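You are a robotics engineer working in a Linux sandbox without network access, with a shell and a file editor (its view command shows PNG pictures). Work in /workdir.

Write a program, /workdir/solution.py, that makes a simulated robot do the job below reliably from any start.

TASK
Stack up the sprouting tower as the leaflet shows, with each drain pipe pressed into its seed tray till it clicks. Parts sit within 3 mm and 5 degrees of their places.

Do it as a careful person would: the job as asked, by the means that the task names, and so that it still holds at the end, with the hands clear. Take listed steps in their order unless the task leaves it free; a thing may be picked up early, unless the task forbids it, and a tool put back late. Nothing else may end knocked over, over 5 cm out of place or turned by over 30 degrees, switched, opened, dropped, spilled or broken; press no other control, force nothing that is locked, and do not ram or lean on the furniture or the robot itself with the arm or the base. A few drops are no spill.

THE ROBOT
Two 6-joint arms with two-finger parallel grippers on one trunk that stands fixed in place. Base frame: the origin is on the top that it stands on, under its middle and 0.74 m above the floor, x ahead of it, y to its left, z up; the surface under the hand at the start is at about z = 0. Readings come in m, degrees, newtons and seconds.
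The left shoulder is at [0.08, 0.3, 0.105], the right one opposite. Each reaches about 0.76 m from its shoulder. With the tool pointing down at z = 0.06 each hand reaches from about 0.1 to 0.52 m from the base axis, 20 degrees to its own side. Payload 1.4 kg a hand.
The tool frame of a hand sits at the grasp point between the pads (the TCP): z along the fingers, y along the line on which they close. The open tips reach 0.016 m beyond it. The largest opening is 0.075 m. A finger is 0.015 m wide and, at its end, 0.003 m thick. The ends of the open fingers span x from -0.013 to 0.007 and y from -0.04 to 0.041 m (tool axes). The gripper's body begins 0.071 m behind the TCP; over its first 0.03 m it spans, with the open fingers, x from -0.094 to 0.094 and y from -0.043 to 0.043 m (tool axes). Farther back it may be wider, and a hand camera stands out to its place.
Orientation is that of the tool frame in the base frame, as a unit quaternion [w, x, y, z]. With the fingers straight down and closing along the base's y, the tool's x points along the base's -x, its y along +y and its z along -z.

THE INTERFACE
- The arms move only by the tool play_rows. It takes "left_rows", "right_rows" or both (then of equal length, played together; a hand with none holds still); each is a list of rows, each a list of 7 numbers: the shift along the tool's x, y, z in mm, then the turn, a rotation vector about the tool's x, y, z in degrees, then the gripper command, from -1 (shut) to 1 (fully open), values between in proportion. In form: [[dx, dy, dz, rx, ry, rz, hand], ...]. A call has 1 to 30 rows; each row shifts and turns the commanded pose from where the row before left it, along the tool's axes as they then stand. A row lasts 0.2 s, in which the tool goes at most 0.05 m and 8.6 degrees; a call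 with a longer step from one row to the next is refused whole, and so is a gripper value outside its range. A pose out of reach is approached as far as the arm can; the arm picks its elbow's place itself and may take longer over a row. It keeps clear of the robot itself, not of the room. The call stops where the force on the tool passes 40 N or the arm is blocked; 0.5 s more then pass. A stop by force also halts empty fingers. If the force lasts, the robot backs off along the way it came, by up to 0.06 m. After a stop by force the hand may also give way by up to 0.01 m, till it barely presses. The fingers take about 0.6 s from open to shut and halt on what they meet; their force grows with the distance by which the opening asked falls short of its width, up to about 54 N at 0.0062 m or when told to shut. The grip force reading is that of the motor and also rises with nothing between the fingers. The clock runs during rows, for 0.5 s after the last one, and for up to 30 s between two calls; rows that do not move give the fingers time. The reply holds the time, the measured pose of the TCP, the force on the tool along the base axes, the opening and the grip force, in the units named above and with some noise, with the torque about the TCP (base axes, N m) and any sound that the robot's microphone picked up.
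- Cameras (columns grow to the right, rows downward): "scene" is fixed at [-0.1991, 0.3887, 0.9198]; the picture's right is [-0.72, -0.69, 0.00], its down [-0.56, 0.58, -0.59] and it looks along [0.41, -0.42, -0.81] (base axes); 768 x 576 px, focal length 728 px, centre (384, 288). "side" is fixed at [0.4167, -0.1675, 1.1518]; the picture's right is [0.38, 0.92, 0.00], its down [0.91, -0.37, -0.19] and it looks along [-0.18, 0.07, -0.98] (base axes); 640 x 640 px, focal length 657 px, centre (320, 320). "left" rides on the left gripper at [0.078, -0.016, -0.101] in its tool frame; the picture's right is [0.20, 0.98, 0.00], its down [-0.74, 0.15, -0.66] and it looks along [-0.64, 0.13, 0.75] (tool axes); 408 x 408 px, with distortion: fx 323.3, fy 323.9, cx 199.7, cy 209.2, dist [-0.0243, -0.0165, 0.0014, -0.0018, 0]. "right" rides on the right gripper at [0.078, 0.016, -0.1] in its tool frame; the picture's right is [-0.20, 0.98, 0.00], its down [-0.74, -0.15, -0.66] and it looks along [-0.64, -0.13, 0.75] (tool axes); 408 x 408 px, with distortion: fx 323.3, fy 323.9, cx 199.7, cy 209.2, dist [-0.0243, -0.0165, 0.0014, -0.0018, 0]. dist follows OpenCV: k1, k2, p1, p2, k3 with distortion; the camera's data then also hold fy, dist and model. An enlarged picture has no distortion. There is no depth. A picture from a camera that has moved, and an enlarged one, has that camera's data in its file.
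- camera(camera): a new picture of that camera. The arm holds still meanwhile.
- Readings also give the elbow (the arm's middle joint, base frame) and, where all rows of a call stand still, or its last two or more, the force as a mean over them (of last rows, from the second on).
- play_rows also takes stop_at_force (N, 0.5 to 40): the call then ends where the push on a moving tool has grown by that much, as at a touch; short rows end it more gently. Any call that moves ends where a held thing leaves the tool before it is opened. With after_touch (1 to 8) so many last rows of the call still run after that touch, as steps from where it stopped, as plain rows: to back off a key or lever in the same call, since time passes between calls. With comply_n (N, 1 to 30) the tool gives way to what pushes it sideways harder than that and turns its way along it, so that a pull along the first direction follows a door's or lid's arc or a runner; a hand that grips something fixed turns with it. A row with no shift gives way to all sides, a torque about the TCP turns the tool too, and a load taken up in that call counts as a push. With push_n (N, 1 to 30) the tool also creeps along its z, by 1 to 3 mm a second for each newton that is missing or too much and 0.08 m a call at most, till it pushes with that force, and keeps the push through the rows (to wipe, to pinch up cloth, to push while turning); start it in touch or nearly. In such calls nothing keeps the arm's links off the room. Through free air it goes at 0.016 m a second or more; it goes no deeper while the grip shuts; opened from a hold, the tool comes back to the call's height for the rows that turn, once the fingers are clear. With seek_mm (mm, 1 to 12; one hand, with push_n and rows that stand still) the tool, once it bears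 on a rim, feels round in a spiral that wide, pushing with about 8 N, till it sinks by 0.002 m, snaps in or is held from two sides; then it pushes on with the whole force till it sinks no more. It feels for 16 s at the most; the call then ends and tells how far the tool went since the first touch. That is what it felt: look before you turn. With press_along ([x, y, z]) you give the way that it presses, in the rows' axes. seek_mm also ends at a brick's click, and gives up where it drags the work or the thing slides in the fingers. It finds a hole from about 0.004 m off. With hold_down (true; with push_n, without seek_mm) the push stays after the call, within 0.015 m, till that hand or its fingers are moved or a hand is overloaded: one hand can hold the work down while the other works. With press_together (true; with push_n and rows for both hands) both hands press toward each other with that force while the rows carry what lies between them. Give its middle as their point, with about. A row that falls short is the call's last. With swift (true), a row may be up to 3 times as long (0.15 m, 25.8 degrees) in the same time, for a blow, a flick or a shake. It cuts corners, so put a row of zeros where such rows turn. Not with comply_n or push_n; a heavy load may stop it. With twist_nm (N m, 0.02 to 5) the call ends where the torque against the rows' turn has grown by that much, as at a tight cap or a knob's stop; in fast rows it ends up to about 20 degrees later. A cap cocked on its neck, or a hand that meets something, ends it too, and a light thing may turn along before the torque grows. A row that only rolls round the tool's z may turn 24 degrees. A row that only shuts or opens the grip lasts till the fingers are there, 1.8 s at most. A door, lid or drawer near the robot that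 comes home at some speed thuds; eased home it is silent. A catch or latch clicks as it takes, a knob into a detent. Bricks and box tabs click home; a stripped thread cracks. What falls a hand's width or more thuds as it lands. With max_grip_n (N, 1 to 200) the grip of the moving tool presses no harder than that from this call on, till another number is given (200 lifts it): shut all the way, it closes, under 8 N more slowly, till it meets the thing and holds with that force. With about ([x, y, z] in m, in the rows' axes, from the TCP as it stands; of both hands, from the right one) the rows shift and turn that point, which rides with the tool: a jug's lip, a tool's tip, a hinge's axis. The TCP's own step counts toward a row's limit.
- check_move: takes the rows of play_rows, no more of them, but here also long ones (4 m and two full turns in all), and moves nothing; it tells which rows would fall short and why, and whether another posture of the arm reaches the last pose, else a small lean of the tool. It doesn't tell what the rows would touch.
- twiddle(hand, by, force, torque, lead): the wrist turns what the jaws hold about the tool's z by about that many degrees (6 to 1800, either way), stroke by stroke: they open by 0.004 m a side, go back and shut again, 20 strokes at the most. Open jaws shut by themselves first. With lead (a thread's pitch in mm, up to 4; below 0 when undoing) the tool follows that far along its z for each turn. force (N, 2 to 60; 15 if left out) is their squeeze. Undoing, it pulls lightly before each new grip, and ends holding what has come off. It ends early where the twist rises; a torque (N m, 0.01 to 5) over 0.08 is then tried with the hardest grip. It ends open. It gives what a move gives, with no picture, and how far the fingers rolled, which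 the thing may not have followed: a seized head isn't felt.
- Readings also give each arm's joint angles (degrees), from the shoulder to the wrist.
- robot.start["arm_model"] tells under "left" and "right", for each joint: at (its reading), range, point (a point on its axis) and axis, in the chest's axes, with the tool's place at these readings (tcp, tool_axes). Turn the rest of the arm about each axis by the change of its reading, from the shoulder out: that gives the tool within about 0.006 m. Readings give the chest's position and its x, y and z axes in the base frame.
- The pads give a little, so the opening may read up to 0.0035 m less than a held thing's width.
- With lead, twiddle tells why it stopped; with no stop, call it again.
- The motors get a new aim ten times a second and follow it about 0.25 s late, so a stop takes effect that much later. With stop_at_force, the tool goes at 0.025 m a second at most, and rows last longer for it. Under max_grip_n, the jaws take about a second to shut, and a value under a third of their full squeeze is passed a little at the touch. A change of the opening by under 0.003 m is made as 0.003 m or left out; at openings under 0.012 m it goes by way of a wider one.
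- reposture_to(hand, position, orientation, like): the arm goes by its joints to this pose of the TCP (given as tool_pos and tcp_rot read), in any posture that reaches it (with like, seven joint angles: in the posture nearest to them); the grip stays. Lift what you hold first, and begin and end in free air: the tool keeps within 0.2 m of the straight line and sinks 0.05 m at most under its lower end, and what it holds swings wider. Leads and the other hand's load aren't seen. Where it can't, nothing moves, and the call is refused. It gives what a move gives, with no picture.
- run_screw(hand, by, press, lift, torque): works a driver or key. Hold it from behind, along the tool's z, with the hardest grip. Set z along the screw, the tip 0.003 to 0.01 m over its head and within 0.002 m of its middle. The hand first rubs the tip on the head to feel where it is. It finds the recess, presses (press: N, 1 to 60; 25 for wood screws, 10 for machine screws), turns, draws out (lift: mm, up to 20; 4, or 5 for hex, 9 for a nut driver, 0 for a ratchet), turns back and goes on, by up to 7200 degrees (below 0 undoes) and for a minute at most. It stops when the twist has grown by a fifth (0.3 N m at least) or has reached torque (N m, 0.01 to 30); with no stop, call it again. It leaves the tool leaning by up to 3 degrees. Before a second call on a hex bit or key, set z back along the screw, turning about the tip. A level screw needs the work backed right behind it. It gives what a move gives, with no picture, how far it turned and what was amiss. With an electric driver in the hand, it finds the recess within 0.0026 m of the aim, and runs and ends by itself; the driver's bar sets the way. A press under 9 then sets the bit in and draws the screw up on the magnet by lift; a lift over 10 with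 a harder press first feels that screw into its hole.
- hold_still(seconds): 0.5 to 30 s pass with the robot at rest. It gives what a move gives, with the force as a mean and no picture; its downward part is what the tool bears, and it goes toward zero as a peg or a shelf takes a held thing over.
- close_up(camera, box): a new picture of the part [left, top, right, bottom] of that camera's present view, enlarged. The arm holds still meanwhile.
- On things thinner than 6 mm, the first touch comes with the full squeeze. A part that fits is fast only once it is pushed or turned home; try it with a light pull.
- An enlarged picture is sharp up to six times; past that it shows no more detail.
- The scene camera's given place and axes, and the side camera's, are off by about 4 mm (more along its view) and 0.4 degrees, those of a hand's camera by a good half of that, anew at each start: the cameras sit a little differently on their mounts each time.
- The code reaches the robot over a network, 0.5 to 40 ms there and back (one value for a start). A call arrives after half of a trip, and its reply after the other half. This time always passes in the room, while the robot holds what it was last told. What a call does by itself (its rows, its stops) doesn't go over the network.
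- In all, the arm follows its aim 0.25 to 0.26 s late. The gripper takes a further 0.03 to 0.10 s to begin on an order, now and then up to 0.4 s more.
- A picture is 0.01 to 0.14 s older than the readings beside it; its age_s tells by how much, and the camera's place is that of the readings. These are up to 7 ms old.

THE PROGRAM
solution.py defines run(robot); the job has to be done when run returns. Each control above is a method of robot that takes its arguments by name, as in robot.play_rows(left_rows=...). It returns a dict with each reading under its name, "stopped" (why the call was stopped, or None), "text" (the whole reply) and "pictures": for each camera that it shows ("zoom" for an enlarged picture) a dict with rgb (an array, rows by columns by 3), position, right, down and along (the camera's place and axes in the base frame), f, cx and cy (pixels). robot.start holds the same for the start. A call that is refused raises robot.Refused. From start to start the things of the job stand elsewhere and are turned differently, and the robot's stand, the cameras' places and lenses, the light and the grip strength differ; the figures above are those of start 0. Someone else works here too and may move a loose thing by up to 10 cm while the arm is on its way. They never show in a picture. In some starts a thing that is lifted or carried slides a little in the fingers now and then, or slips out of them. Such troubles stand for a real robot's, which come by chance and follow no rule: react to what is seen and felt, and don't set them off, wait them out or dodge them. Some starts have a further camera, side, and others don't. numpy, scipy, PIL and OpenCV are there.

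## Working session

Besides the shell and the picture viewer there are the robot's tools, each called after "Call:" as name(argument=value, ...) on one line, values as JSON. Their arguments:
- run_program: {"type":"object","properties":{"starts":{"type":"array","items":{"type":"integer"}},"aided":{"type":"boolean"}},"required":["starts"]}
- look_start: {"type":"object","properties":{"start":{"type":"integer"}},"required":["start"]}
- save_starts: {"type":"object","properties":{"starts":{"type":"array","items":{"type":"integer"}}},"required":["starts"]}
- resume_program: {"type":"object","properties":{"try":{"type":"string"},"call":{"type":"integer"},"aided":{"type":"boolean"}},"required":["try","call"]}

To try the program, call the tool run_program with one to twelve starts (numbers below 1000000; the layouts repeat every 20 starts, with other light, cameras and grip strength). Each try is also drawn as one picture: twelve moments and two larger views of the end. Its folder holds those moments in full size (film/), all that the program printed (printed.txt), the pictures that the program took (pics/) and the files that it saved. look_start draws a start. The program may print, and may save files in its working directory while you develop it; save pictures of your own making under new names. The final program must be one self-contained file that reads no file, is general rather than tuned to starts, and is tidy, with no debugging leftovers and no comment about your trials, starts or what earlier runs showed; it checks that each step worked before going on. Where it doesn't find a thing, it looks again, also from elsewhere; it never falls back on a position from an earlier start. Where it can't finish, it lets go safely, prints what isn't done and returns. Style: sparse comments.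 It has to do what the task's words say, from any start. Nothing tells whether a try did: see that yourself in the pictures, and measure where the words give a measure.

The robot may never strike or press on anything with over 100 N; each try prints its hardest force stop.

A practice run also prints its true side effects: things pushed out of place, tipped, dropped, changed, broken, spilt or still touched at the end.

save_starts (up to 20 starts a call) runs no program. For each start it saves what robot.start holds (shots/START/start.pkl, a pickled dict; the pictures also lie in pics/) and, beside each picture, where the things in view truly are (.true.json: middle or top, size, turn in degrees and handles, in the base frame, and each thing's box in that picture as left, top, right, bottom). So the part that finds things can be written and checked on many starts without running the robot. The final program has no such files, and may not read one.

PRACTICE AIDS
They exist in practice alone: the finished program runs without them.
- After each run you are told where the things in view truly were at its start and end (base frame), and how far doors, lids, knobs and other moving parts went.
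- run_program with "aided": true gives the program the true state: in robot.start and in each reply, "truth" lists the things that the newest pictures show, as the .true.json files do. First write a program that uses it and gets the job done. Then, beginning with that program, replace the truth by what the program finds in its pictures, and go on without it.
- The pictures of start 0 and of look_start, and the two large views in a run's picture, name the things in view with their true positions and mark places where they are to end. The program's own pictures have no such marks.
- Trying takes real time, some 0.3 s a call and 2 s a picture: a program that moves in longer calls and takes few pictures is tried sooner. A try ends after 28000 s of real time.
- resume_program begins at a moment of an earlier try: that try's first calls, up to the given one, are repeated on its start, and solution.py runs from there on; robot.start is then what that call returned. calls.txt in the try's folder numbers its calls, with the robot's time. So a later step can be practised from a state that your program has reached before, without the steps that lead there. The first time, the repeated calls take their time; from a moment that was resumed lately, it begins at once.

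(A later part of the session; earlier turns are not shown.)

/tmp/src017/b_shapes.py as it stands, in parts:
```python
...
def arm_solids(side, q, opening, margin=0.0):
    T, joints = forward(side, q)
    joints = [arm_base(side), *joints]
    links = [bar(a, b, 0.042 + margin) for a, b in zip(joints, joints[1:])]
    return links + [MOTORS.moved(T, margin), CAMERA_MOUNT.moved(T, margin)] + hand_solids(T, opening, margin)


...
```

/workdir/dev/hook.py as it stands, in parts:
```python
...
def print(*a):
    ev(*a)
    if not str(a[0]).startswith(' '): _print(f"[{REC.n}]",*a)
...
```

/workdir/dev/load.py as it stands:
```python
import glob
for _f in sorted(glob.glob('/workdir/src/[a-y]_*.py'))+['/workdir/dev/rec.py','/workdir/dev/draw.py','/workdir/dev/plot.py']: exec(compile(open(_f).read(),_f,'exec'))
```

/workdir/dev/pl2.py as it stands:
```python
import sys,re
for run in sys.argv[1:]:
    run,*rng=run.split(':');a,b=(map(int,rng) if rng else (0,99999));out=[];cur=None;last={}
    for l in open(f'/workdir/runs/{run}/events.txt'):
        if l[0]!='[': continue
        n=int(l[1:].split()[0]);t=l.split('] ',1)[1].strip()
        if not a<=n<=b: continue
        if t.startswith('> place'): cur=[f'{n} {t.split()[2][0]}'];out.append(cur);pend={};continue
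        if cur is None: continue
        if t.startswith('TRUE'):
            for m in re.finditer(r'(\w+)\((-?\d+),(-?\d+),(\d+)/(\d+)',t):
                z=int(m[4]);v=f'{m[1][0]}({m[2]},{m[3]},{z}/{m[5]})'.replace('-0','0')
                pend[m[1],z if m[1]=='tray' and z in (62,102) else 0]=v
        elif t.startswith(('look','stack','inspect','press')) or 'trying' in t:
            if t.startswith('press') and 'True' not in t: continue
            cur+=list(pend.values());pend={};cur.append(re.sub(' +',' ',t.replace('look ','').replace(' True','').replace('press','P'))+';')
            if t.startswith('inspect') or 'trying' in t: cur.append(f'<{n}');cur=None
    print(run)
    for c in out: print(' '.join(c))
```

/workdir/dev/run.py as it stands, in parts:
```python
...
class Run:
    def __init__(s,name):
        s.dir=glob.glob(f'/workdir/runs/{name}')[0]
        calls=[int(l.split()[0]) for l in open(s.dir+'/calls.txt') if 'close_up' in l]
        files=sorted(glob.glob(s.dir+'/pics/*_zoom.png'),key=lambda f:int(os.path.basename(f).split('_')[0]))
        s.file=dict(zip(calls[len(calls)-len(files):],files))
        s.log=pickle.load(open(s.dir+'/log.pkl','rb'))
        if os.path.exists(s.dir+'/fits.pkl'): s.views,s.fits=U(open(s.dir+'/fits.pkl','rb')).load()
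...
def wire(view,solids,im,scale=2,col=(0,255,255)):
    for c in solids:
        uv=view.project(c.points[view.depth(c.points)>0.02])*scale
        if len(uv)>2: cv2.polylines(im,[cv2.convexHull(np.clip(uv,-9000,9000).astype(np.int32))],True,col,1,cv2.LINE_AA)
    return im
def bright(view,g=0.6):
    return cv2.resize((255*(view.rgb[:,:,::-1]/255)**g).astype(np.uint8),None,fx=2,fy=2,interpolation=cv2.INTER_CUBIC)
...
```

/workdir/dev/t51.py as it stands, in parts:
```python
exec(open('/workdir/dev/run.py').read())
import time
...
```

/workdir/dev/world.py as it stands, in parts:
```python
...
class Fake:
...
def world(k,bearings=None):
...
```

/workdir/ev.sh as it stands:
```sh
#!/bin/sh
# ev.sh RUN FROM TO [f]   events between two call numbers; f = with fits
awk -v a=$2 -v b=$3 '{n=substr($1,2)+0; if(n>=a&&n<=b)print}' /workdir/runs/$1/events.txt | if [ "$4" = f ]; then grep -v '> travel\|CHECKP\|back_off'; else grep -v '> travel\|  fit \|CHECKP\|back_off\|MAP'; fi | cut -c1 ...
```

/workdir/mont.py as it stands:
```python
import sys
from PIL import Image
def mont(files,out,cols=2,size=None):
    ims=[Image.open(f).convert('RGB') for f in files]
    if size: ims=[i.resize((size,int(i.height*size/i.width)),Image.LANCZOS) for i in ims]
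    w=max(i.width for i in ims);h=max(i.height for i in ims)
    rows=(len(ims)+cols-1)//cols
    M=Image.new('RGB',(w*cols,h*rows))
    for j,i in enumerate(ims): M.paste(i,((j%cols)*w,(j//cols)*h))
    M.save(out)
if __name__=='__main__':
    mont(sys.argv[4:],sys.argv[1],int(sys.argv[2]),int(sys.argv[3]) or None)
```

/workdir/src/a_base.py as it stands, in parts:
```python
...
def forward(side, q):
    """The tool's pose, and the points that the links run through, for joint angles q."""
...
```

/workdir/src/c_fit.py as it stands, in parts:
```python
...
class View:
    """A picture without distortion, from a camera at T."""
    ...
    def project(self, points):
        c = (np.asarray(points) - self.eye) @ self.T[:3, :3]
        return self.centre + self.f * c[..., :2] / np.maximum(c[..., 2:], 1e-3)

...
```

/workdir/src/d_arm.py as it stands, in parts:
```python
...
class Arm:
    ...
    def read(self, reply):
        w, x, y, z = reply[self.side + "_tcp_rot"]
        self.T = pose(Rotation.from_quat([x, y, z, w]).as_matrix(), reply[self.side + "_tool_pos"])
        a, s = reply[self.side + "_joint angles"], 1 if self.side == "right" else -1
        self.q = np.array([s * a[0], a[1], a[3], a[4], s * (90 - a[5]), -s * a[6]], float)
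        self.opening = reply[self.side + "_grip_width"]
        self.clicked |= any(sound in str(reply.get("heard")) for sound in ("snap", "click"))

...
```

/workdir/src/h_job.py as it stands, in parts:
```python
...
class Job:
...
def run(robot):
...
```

View /tmp/m.png

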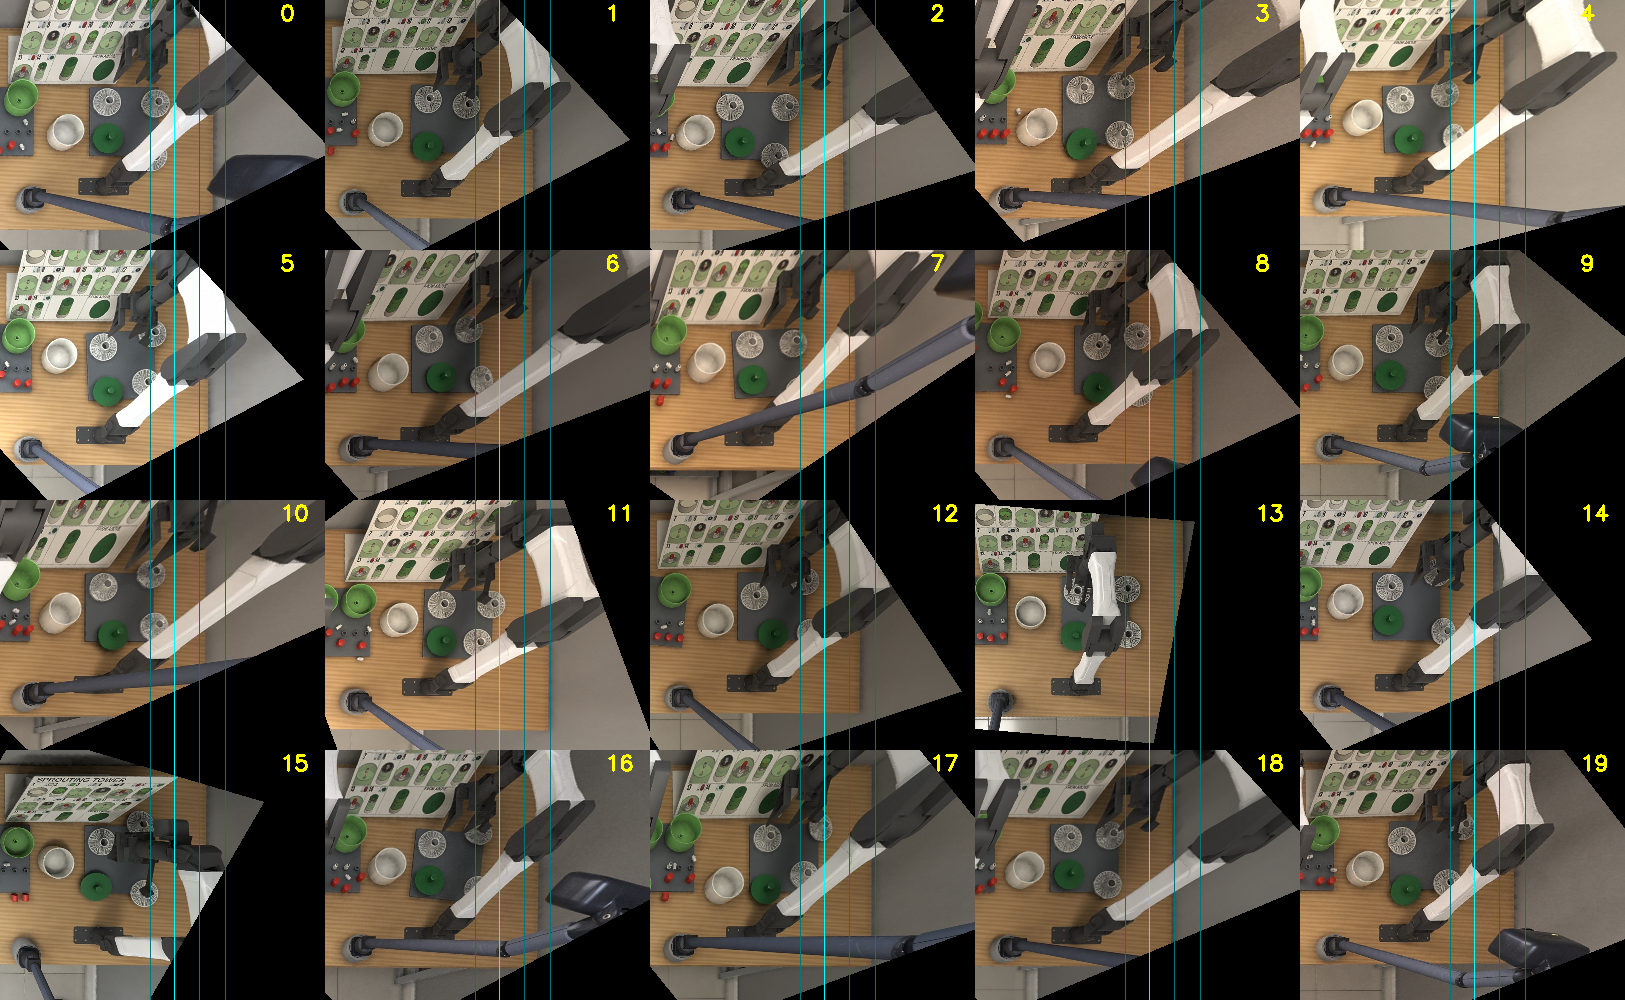

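```bash
cd /workdir && cat > /tmp/t.py <<'EOF'
exec(open('/workdir/dev/run.py').read())
for d in sorted(glob.glob('/workdir/runs/01[1-8]_*')):
    if not os.path.exists(d+'/log.pkl'): continue
    L=pickle.load(open(d+'/log.pkl','rb'));best=None;bl=None
    for e in L:
        r=e['r'];a=r['right_joint angles'];q=np.array([a[0],a[1],a[3],a[4],90-a[5],-a[6]])
        T,j=forward('right',q)
        if best is None or j[3][1]<best[1]: best=j[3]
    print(os.path.basename(d)[2:].replace('_start',':'),int(d.split('start')[1])%20,np.round(best,2),end=' | ')
EOF
python3 /tmp/t.py; echo; ls runs/018_start42/pics | head -8; python3 mont.py /tmp/m.png 2 640 runs/018_start42/pics/*000*scene.png shots/2/pics/000_scene.png runs/018_start42/pics/*000*side.png shots/2/pics/000_side.png
```

```text
1:20 0 [ 0.12 -0.5   0.41] | 1:21 1 [ 0.21 -0.53  0.35] | 1:22 2 [ 0.12 -0.47  0.43] | 1:23 3 [ 0.12 -0.51  0.41] | 1:26 6 [ 0.12 -0.51  0.41] | 1:27 7 [ 0.12 -0.51  0.41] | 2:10 10 [ 0.12 -0.51  0.41] | 2:11 11 [ 0.12 -0.51  0.41] | 2:12 12 [ 0.12 -0.51  0.41] | 2:13 13 [ 0.12 -0.47  0.43] | 2:2 2 [ 0.12 -0.47  0.43] | 2:3 3 [ 0.12 -0.51  0.41] | 2:4 4 [ 0.11 -0.51  0.41] | 2:5 5 [ 0.18 -0.47  0.41] | 2:8 8 [ 0.12 -0.51  0.41] | 2:9 9 [ 0.18 -0.47  0.42] | 3:14 14 [ 0.12 -0.51  0.41] | 3:15 15 [ 0.12 -0.5   0.41] | 3:16 16 [ 0.12 -0.51  0.41] | 3:17 17 [ 0.18 -0.47  0.42] | 3:18 18 [ 0.18 -0.47  0.41] | 3:19 19 [ 0.18 -0.48  0.41] | 4:20 0 [ 0.12 -0.51  0.41] | 4:21 1 [ 0.2  -0.52  0.35] | 4:24 4 [ 0.27 -0.56  0.34] | 4:26 6 [ 0.28 -0.56  0.34] | 7:20 0 [ 0.12 -0.51  0.41] | 7:21 1 [ 0.21 -0.53  0.35] | 7:24 4 [ 0.27 -0.56  0.34] | 7:26 6 [ 0.28 -0.56  0.34] | 7:28 8 [ 0.18 -0.58  0.35] | 7:29 9 [ 0.12 -0.47  0.43] | 8:42 2 [ 0.12 -0.58  0.45] | 8:43 3 [ 0.12 -0.51  0.41] | 8:45 5 [ 0.12 -0.5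   0.41] | 8:47 7 [ 0.12 -0.51  0.41] | 8:48 8 [ 0.18 -0.58  0.37] | 8:49 9 [ 0.12 -0.47  0.43] | 8:51 11 [ 0.36 -0.52  0.34] | 8:55 15 [ 0.11 -0.51  0.41] | 
000_left.json
000_left.png
000_right.json
000_right.png
000_scene.json
000_scene.png
000_side.json
000_side.png
```

View /tmp/m.png

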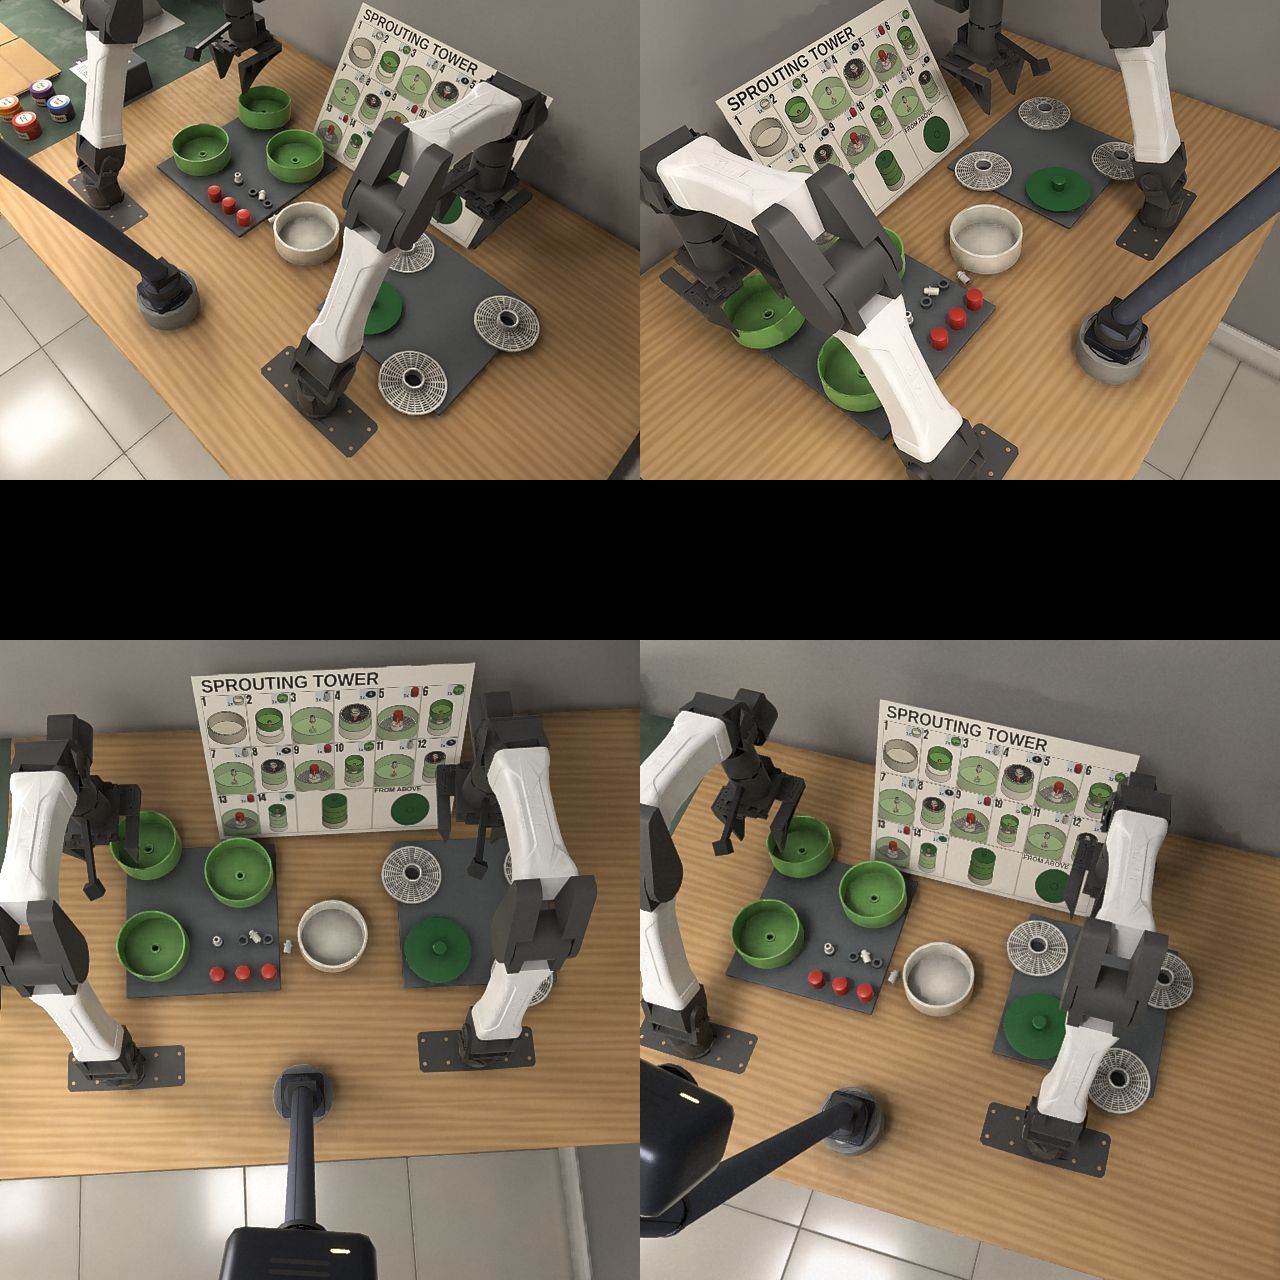

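```bash
cd /workdir && cat > /tmp/t.py <<'EOF'
exec(open('/workdir/dev/world.py').read())
ims=[]
for k,ci in ((2,1),(13,0),(15,0),(11,1),(5,1),(9,0)):
    job=Job(Fake(k))
    if ci>=len(job.cameras): ci=0
    c=job.cameras[ci];v=View(c.lens,c.T);im=bright(v,0.6)
    for a in job.arms:
        wire(v,arm_solids(a.side,a.q,a.opening)[2:7],im)
    a=job.right;w=forward('right',a.q)[1][3];u=(v.project(w)*2).astype(int)
    im=cv2.copyMakeBorder(im,400,400,400,400,0);ims.append(im[u[1]+150:u[1]+650,u[0]+150:u[0]+650])
cv2.imwrite('/tmp/m.png',np.vstack([np.hstack(ims[i:i+3]) for i in (0,3)]))
import json;print(json.load(open('/workdir/runs/018_start42/pics/000_scene.json'))['position'],json.load(open('/workdir/runs/018_start42/pics/000_side.json'))['position'])
EOF
python3 /tmp/t.py
```

```text
[-0.2029, -0.5674, 0.8698] [0.0199, -0.0242, 1.103]
```

View /tmp/m.png

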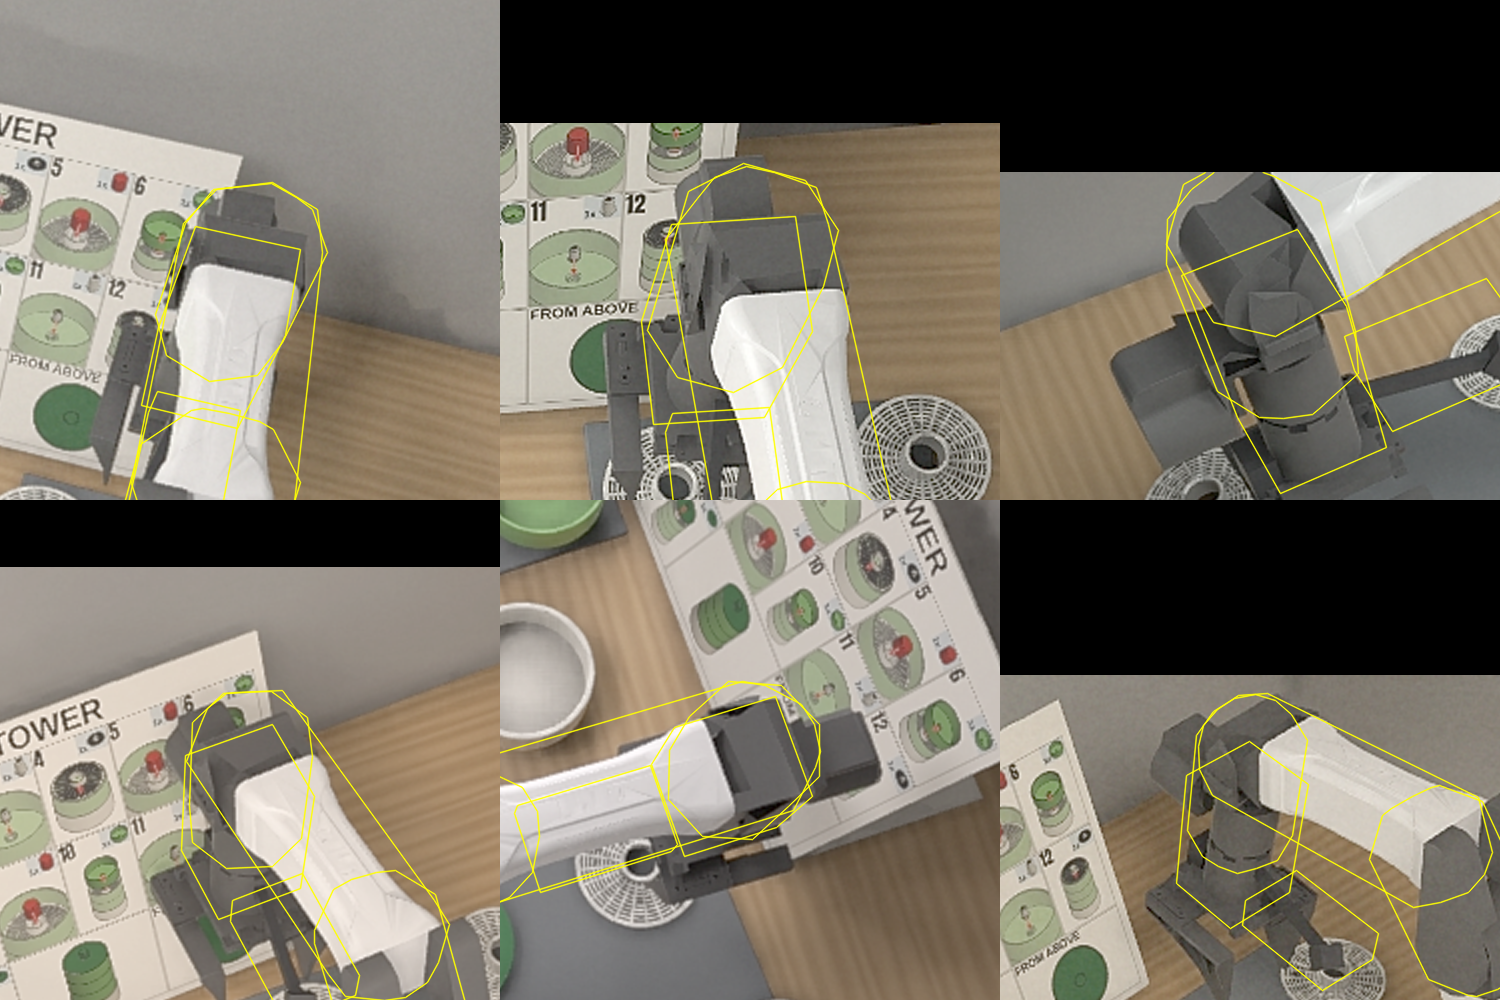

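```bash
cd /workdir && W=150 ./ev.sh 018_start42 655 686 | grep -v 'STOP\|survey' | head -24; echo; W=150 ./ev.sh 018_start49 108 124 f| head -30; echo;  W=150 ./ev.sh 018_start49 376 412 f | grep -v survey| head -50
```

```text
[667 742s] < hand_over left cpu 1.4
[667 742s] > place left [ 0.26  -0.057  0.117]
[670 750s] Setback: the right arm stopped: stopped in row 9 (right hand): the arm was blocked (forearm on something outside); the commanded pose is no
[672 750s] > place left [ 0.26  -0.057  0.117]
[674 753s] Setback: the right arm stopped: stopped in row 7 (right hand): the arm was blocked (forearm on something outside); the commanded pose is no
[676 753s] > place left [ 0.26  -0.057  0.117]
[678 756s] Setback: the right arm stopped: stopped in row 7 (right hand): the arm was blocked (forearm on something outside); the commanded pose is no
[680 756s] > place left [ 0.26  -0.057  0.117]
[682 759s] Setback: the right arm stopped: stopped in row 7 (right hand): the arm was blocked; the commanded pose is now the measured one
[684 759s] > set_down left
[684 759s] > resting_place left
[684 759s] Setback: no place to put the pipe down
[686 759s] > set_down left
[686 759s] > resting_place left
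[686 759s] Setback: no place to put the pipe down

[115 138s]      fit close_in pipe 0.79 n139 d0.69 moved [0.5 0.7 0.9] 0.1
[122 144s]      fit close_in pipe 0.00 n0 d1000.00 moved [0. 0. 0.] 0.0
[122 144s] Setback: the pipe is not where it was
[123 147s] > survey (pipe) <function Job.advanc

[377 372s]      fit inspect tray 0.62 n104 d0.22 moved [ 0.   0.1 -0.2] 0.0
[377 372s]      fit inspect tray 0.65 n290 d0.44 moved [-0.5  0.7 -0.3] 0.3
[377 372s]    inspect tray 0.65 1.0 -0.3 0.3
[377 372s] MAP (lid@[ 0.298 -0.245  0.024]/0,162 tray@[0.454 0.094 0.033]/1,171 mesh@[ 0.445 -0.243  0.017]/0,-108 mesh@[ 0.429 -0.44   0.017]/0,-119 
[379 372s] > choose pipe
[379 372s] < choose (pipe@[0.337 0.048 0.02 ]/2,8 right hold4) cpu 0.4
[379 372s] > fetch pipe@[0.337 0.048 0.02 ]/2,8 right
[384 388s] > sight right pipe@[0.32  0.042 0.02 ]/2,8
[386 388s]      fit sight pipe 0.00 n0 d1000.00 moved [0. 0. 0.] 0.0
[386 388s]      fit sight pipe 0.00 n0 d1000.00 moved [0. 0. 0.] 0.0
[386 388s]      fit sight pipe 0.00 n0 d1000.00 moved [0. 0. 0.] 0.0
[386 388s] Setback: the pipe has gone from its place
[390 388s] > choose pipe
[390 388s] < choose (pipe@[0.336 0.048 0.02 ]/1,-45 right hold5) cpu 0.4
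[390 388s] > fetch pipe@[0.336 0.048 0.02 ]/1,-45 right
[393 392s] > sight right pipe@[0.321 0.042 0.02 ]/1,-45
[395 392s]      fit sight pipe 0.00 n0 d1000.00 moved [0. 0. 0.] 0.0
[395 392s]      fit sight pipe 0.00 n0 d1000.00 moved [0. 0. 0.] 0.0
[395 392s]      fit sight pipe 0.00 n0 d1000.00 moved [0. 0. 0.] 0.0
[395 392s] Setback: the pipe has gone from its place
[399 392s] > choose pipe
[399 392s] < choose (pipe@[0.337 0.048 0.02 ]/1,-47 right hold3) cpu 0.5
[399 392s] > fetch pipe@[0.337 0.048 0.02 ]/1,-47 right
[402 397s] > sight right pipe@[0.321 0.041 0.02 ]/1,-47
[404 397s]      fit sight pipe 0.00 n0 d1000.00 moved [0. 0. 0.] 0.0
[404 397s]      fit sight pipe 0.00 n0 d1000.00 moved [0. 0. 0.] 0.0
[404 397s]      fit sight pipe 0.00 n0 d1000.00 moved [0. 0. 0.] 0.0
[404 397s] Setback: the pipe has gone from its place
[408 397s] > choose pipe
[408 397s] < choose (pipe@[0.368 0.112 0.016]/99,-172 left hold19) cpu 0.6
[408 397s] > fetch pipe@[0.368 0.112 0.016]/99,-172 left
```

```bash
cd /workdir && W=150 ./ev.sh 018_start49 425 500 f | grep -v survey| head -50; echo;  W=150 ./ev.sh 018_start49 725 757 f | grep -v survey| head -30; grep MAP runs/018_start45/events.txt | tail -1 | cut -c1-500
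```

```text
[425 431s]     TRUE pipe@[0.352 0.11  0.015]/98
[428 432s]      fit close_in pipe 0.83 n237 d0.25 moved [ 0.5  0.6 -0.5] 0.6
[429 433s]     TRUE pipe@[0.351 0.111 0.016]/99
[431 436s]      fit check_load pipe 0.82 n198 d0.37 moved [-0.1  0.5  1.6] 1.4
[431 436s] < fetch left cpu 1.4
[431 436s] > hand_over left
[431 436s] > meeting left right
[431 436s] < meeting ([-38.701  -1.986  95.893  68.514 -25.131  96.222] hold3 [0.023 0.003 0.004]) cpu 0.4
[434 441s]      fit check_load pipe 0.79 n198 d0.38 moved [-0.   0.   0.1] 0.1
[438 453s]      fit scan pipe 0.65 n227 d1.44 moved [-6.3 -0.7  4.2] 2.9
[438 453s]      fit scan pipe 0.65 n227 d0.83 moved [-0.1 -0.   0.1] 0.1
[438 453s]      fit scan pipe 0.32 n227 d1.53 moved [-0.5  0.4  0.7] 2.2
[438 453s]      fit scan pipe 0.32 n226 d0.85 moved [-0.  0.  0.] 0.2
[438 453s]      fit scan pipe 0.33 n226 d1.43 moved [-4.4 -0.8  3.4] 1.8
[438 453s]      fit scan pipe 0.33 n226 d0.83 moved [-0.1 -0.1  0.1] 0.2
[438 453s]      fit scan pipe 0.33 n212 d2.31 moved [ 1.5  0.8 -1.5] 8.0
[438 453s]      fit scan pipe 0.33 n205 d0.94 moved [-0.   0.4 -0.1] 0.5
[438 453s]      fit scan pipe 0.28 n238 d1.62 moved [-3.1  0.5  2.2] 4.6
[438 453s]      fit scan pipe 0.28 n239 d0.86 moved [-0.1  0.1  0.1] 0.6
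[438 453s]      fit scan pipe 0.30 n234 d2.05 moved [ 1.2  0.9 -1.7] 4.6
[438 453s]      fit scan pipe 0.30 n234 d0.91 moved [ 0.1  0.  -0.1] 0.2
[439 453s]      fit hand_over pipe 0.79 n172 d0.69 moved [-0.5 -0.1  0.1] 0.3
[439 453s]      fit hand_over pipe 0.79 n172 d0.58 moved [-0. -0.  0.] 0.0
[440 455s] > close_in right pipe@[ 0.25  -0.008  0.203]/47,-139
[442 458s]      fit close_in pipe 0.76 n163 d0.56 moved [1.3 1.3 0.8] 0.3
[453 466s]      fit close_in pipe 0.81 n159 d0.53 moved [ 0.2 -0.6 -0.8] 0.5
[464 475s]      fit close_in pipe 0.78 n109 d0.78 moved [ 2.   3.2 -0.3] 1.3
[471 480s]      fit close_in pipe 0.78 n113 d0.74 moved [ 0.7  2.9 -1.2] 0.9
[474 481s]      fit close_in pipe 0.73 n99 d0.72 moved [ 0.6  2.1 -1.6] 0.9
[474 481s] Setback: the fingers did not get round the pipe
[477 484s] > hand_over left
[477 484s] > meeting left right
[477 484s] < meeting ([-10.37    7.691  99.119  66.438 -25.611  66.586] hold3 [0.023 0.003 0.004]) cpu 0.5
[482 499s]      fit check_load pipe 0.81 n198 d0.37 moved [-0.  -0.   0.1] 0.2
[486 510s]      fit scan pipe 0.61 n228 d1.46 moved [-10.   -1.1   6.5] 2.9
[486 510s]      fit scan pipe 0.61 n228 d0.83 moved [-0.3 -0.   0.2] 0.1
[486 510s]      fit scan pipe 0.43 n233 d1.50 moved [ 0.5 -0.   0.5] 5.6
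[486 510s]      fit scan pipe 0.43 n232 d0.84 moved [ 0. -0.  0.] 0.3
[486 510s]      fit scan pipe 0.33 n227 d2.09 moved [-1.7  1.1 -0.2] 0.1
[486 510s]      fit scan pipe 0.32 n229 d0.91 moved [-0.   0.1 -0. ] 0.2
[486 510s]      fit scan pipe 0.30 n227 d1.57 moved [ 2.8  0.4 -2.4] 0.8
[486 510s]      fit scan pipe 0.31 n227 d0.85 moved [ 0.2 -0.1 -0. ] 0.4
[486 510s]      fit scan pipe 0.37 n229 d1.33 moved [-2.7 -2.5  1. ] 3.9
[486 510s]      fit scan pipe 0.38 n229 d0.80 moved [ 0.1 -0.1 -0. ] 0.7
[486 510s]      fit scan pipe 0.32 n229 d1.33 moved [-2.9  0.4  2.1] 6.6
[486 510s]      fit scan pipe 0.32 n229 d0.81 moved [-0.2  0.   0.1] 0.3
[487 510s]      fit hand_over pipe 0.82 n181 d0.61 moved [-1.  -0.2  0.8] 0.2
[487 510s]      fit hand_over pipe 0.83 n180 d0.53 moved [-0. -0.  0.] 0.0
[488 511s] > close_in right pipe@[0.351 0.124 0.132]/53,-137
[490 514s]      fit close_in pipe 0.72 n181 d0.47 moved [ 3.1 -0.5  0.2] 0.2

[726 723s]      fit inspect tray 0.57 n106 d0.22 moved [-0.4 -0.1  0.5] 0.1
[726 723s]      fit inspect tray 0.67 n302 d0.41 moved [ 0.9 -0.1 -0.9] 0.7
[726 723s]    inspect tray 0.67 0.8 -0.8 0.7
[726 723s] MAP (lid@[ 0.298 -0.245  0.024]/0,162 mesh@[ 0.429 -0.44   0.017]/0,-119 bell@[0.274 0.139 0.021]/1,177 pipe@[0.337 0.048 0.02 ]/1,-46) TOW
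[728 723s] > choose pipe
[728 723s] < choose (pipe@[0.337 0.048 0.02 ]/1,-46 right hold0) cpu 1.7
[728 723s] > fetch pipe@[0.337 0.048 0.02 ]/1,-46 right
[733 739s] > sight right pipe@[0.324 0.042 0.02 ]/1,-46
[735 739s]      fit sight pipe 0.78 n228 d0.62 moved [1.2 0.1 3.6] 1.6
[735 739s]      fit sight pipe 0.80 n228 d0.52 moved [-0. -0.  0.] 0.0
[735 739s]      fit sight pipe 0.80 n228 d0.52 moved [-0. -0.  0.] 0.0
[735 739s] < sight pipe@[0.321 0.04  0.023]/2,13 cpu 0.7
[736 741s] > close_in right pipe@[0.321 0.04  0.023]/2,13
[738 744s]      fit close_in pipe 0.82 n227 d0.36 moved [0.4 1.4 0.4] 0.1
[748 751s]      fit close_in pipe 0.83 n233 d0.32 moved [1.  1.8 2.3] 0.5
[753 756s]      fit close_in pipe 0.70 n236 d0.31 moved [-0.2  0.2 -0.5] 0.4
[754 757s]     TRUE pipe@[0.32  0.049 0.023]/2
[756 759s]      fit check_load pipe 0.72 n138 d0.52 moved [-0.2 -0.6 -1.5] 1.3
[756 759s] < fetch right cpu 1.3
[756 759s] > set_down right
[756 759s] > resting_place right
[756 759s] Setback: no place to put the pipe down
[834 780s] MAP (lid@[ 0.235 -0.314  0.024]/0,114 mesh@[ 0.469 -0.494  0.017]/0,149 pipe@[0.206 0.155 0.008]/99,2 bell@[0.297 0.107 0.02 ]/0,-79 tray@[0.27  0.249 0.031]/172,-72) TOWER (basin@[ 0.37  -0.118  0.023]/0,0) 9 offsets [-0.006  0.007 -0.006] [ 0.001 -0.004  0.002]
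```

```bash
cd /workdir && W=170 ./ev.sh 018_start55 1000 1030 f | grep -v survey| head -20; for r in 42 43 45 47 48 49 51 55; do echo $r $(grep -h TRUE runs/018_start$r/events.txt | grep -o '[a-z]*@[^/]*/[0-9]*' | grep -v '^pipe' | cut -c1-40 | tr -s ' ' | awk '{a[NR]=$0} END{print NR}'); done; python3 dev/pl2.py '018*' | cut -c1-150 | awk 'NR%1==0' | head -70
```

```text
[1001 1060s]     TRUE tray(0,-1,142/0)
[1002 1060s]     TRUE pipe(0,-1,139/0)
[1004 1063s]      fit inspect tray 0.77 n253 d0.25 moved [1.3 3.  0.8] 0.1
[1004 1063s]      fit inspect tray 0.77 n253 d0.24 moved [ 0.  0. -0.] 0.0
[1005 1063s]      fit inspect pipe 0.67 n422 d0.48 moved [-0.5 -0.4 -0.1] 0.1
[1005 1063s]    inspect pipe 0.67 0.6 -0.1 0.1
[1005 1063s] MAP (lid@[ 0.253 -0.258  0.028]/9,143 mesh@[ 0.501 -0.439  0.016]/8,-7 bell@[0.212 0.049 0.013]/90,180) TOWER (basin@[ 0.355 -0.104  0.023]/0,0) 11 offsets [
[1007 1063s] > choose mesh
[1007 1063s] < choose (mesh@[ 0.501 -0.439  0.016]/8,-7 right hold4) cpu 0.1
[1007 1063s] > fetch mesh@[ 0.501 -0.439  0.016]/8,-7 right
[1010 1069s] > sight right mesh@[ 0.513 -0.461  0.016]/8,-7
[1011 1069s]      fit refind mesh 0.80 n208 moved [-0.  0. -0.] 2.1
[1011 1069s] < sight mesh@[ 0.513 -0.461  0.016]/6,-9 cpu 0.4
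[1012 1070s] > close_in right mesh@[ 0.513 -0.461  0.016]/6,-9
[1013 1073s]     TRUE mesh@[ 0.575 -0.436  0.009]/0
[1014 1073s]      fit close_in mesh 0.20 n190 d0.58 moved [0.9 2.  1.9] 2.2
[1014 1073s] Setback: the mesh is not where it was
[1019 1075s] > choose mesh
[1019 1075s] < choose (mesh@[ 0.566 -0.417  0.011]/2,-56 right hold4) cpu 0.1
[1019 1075s] > fetch mesh@[ 0.566 -0.417  0.011]/2,-56 right
42 8
43 17
45 6
47 14
48 16
49 12
51 11
55 21Traceback (most recent call last):
  File "/workdir/dev/pl2.py", line 4, in <module>
    for l in open(f'/workdir/runs/{run}/events.txt'):
             ~~~~^^^^^^^^^^^^^^^^^^^^^^^^^^^^^^^^^^^
FileNotFoundError: [Errno 2] No such file or directory: '/workdir/runs/018*/events.txt'
```

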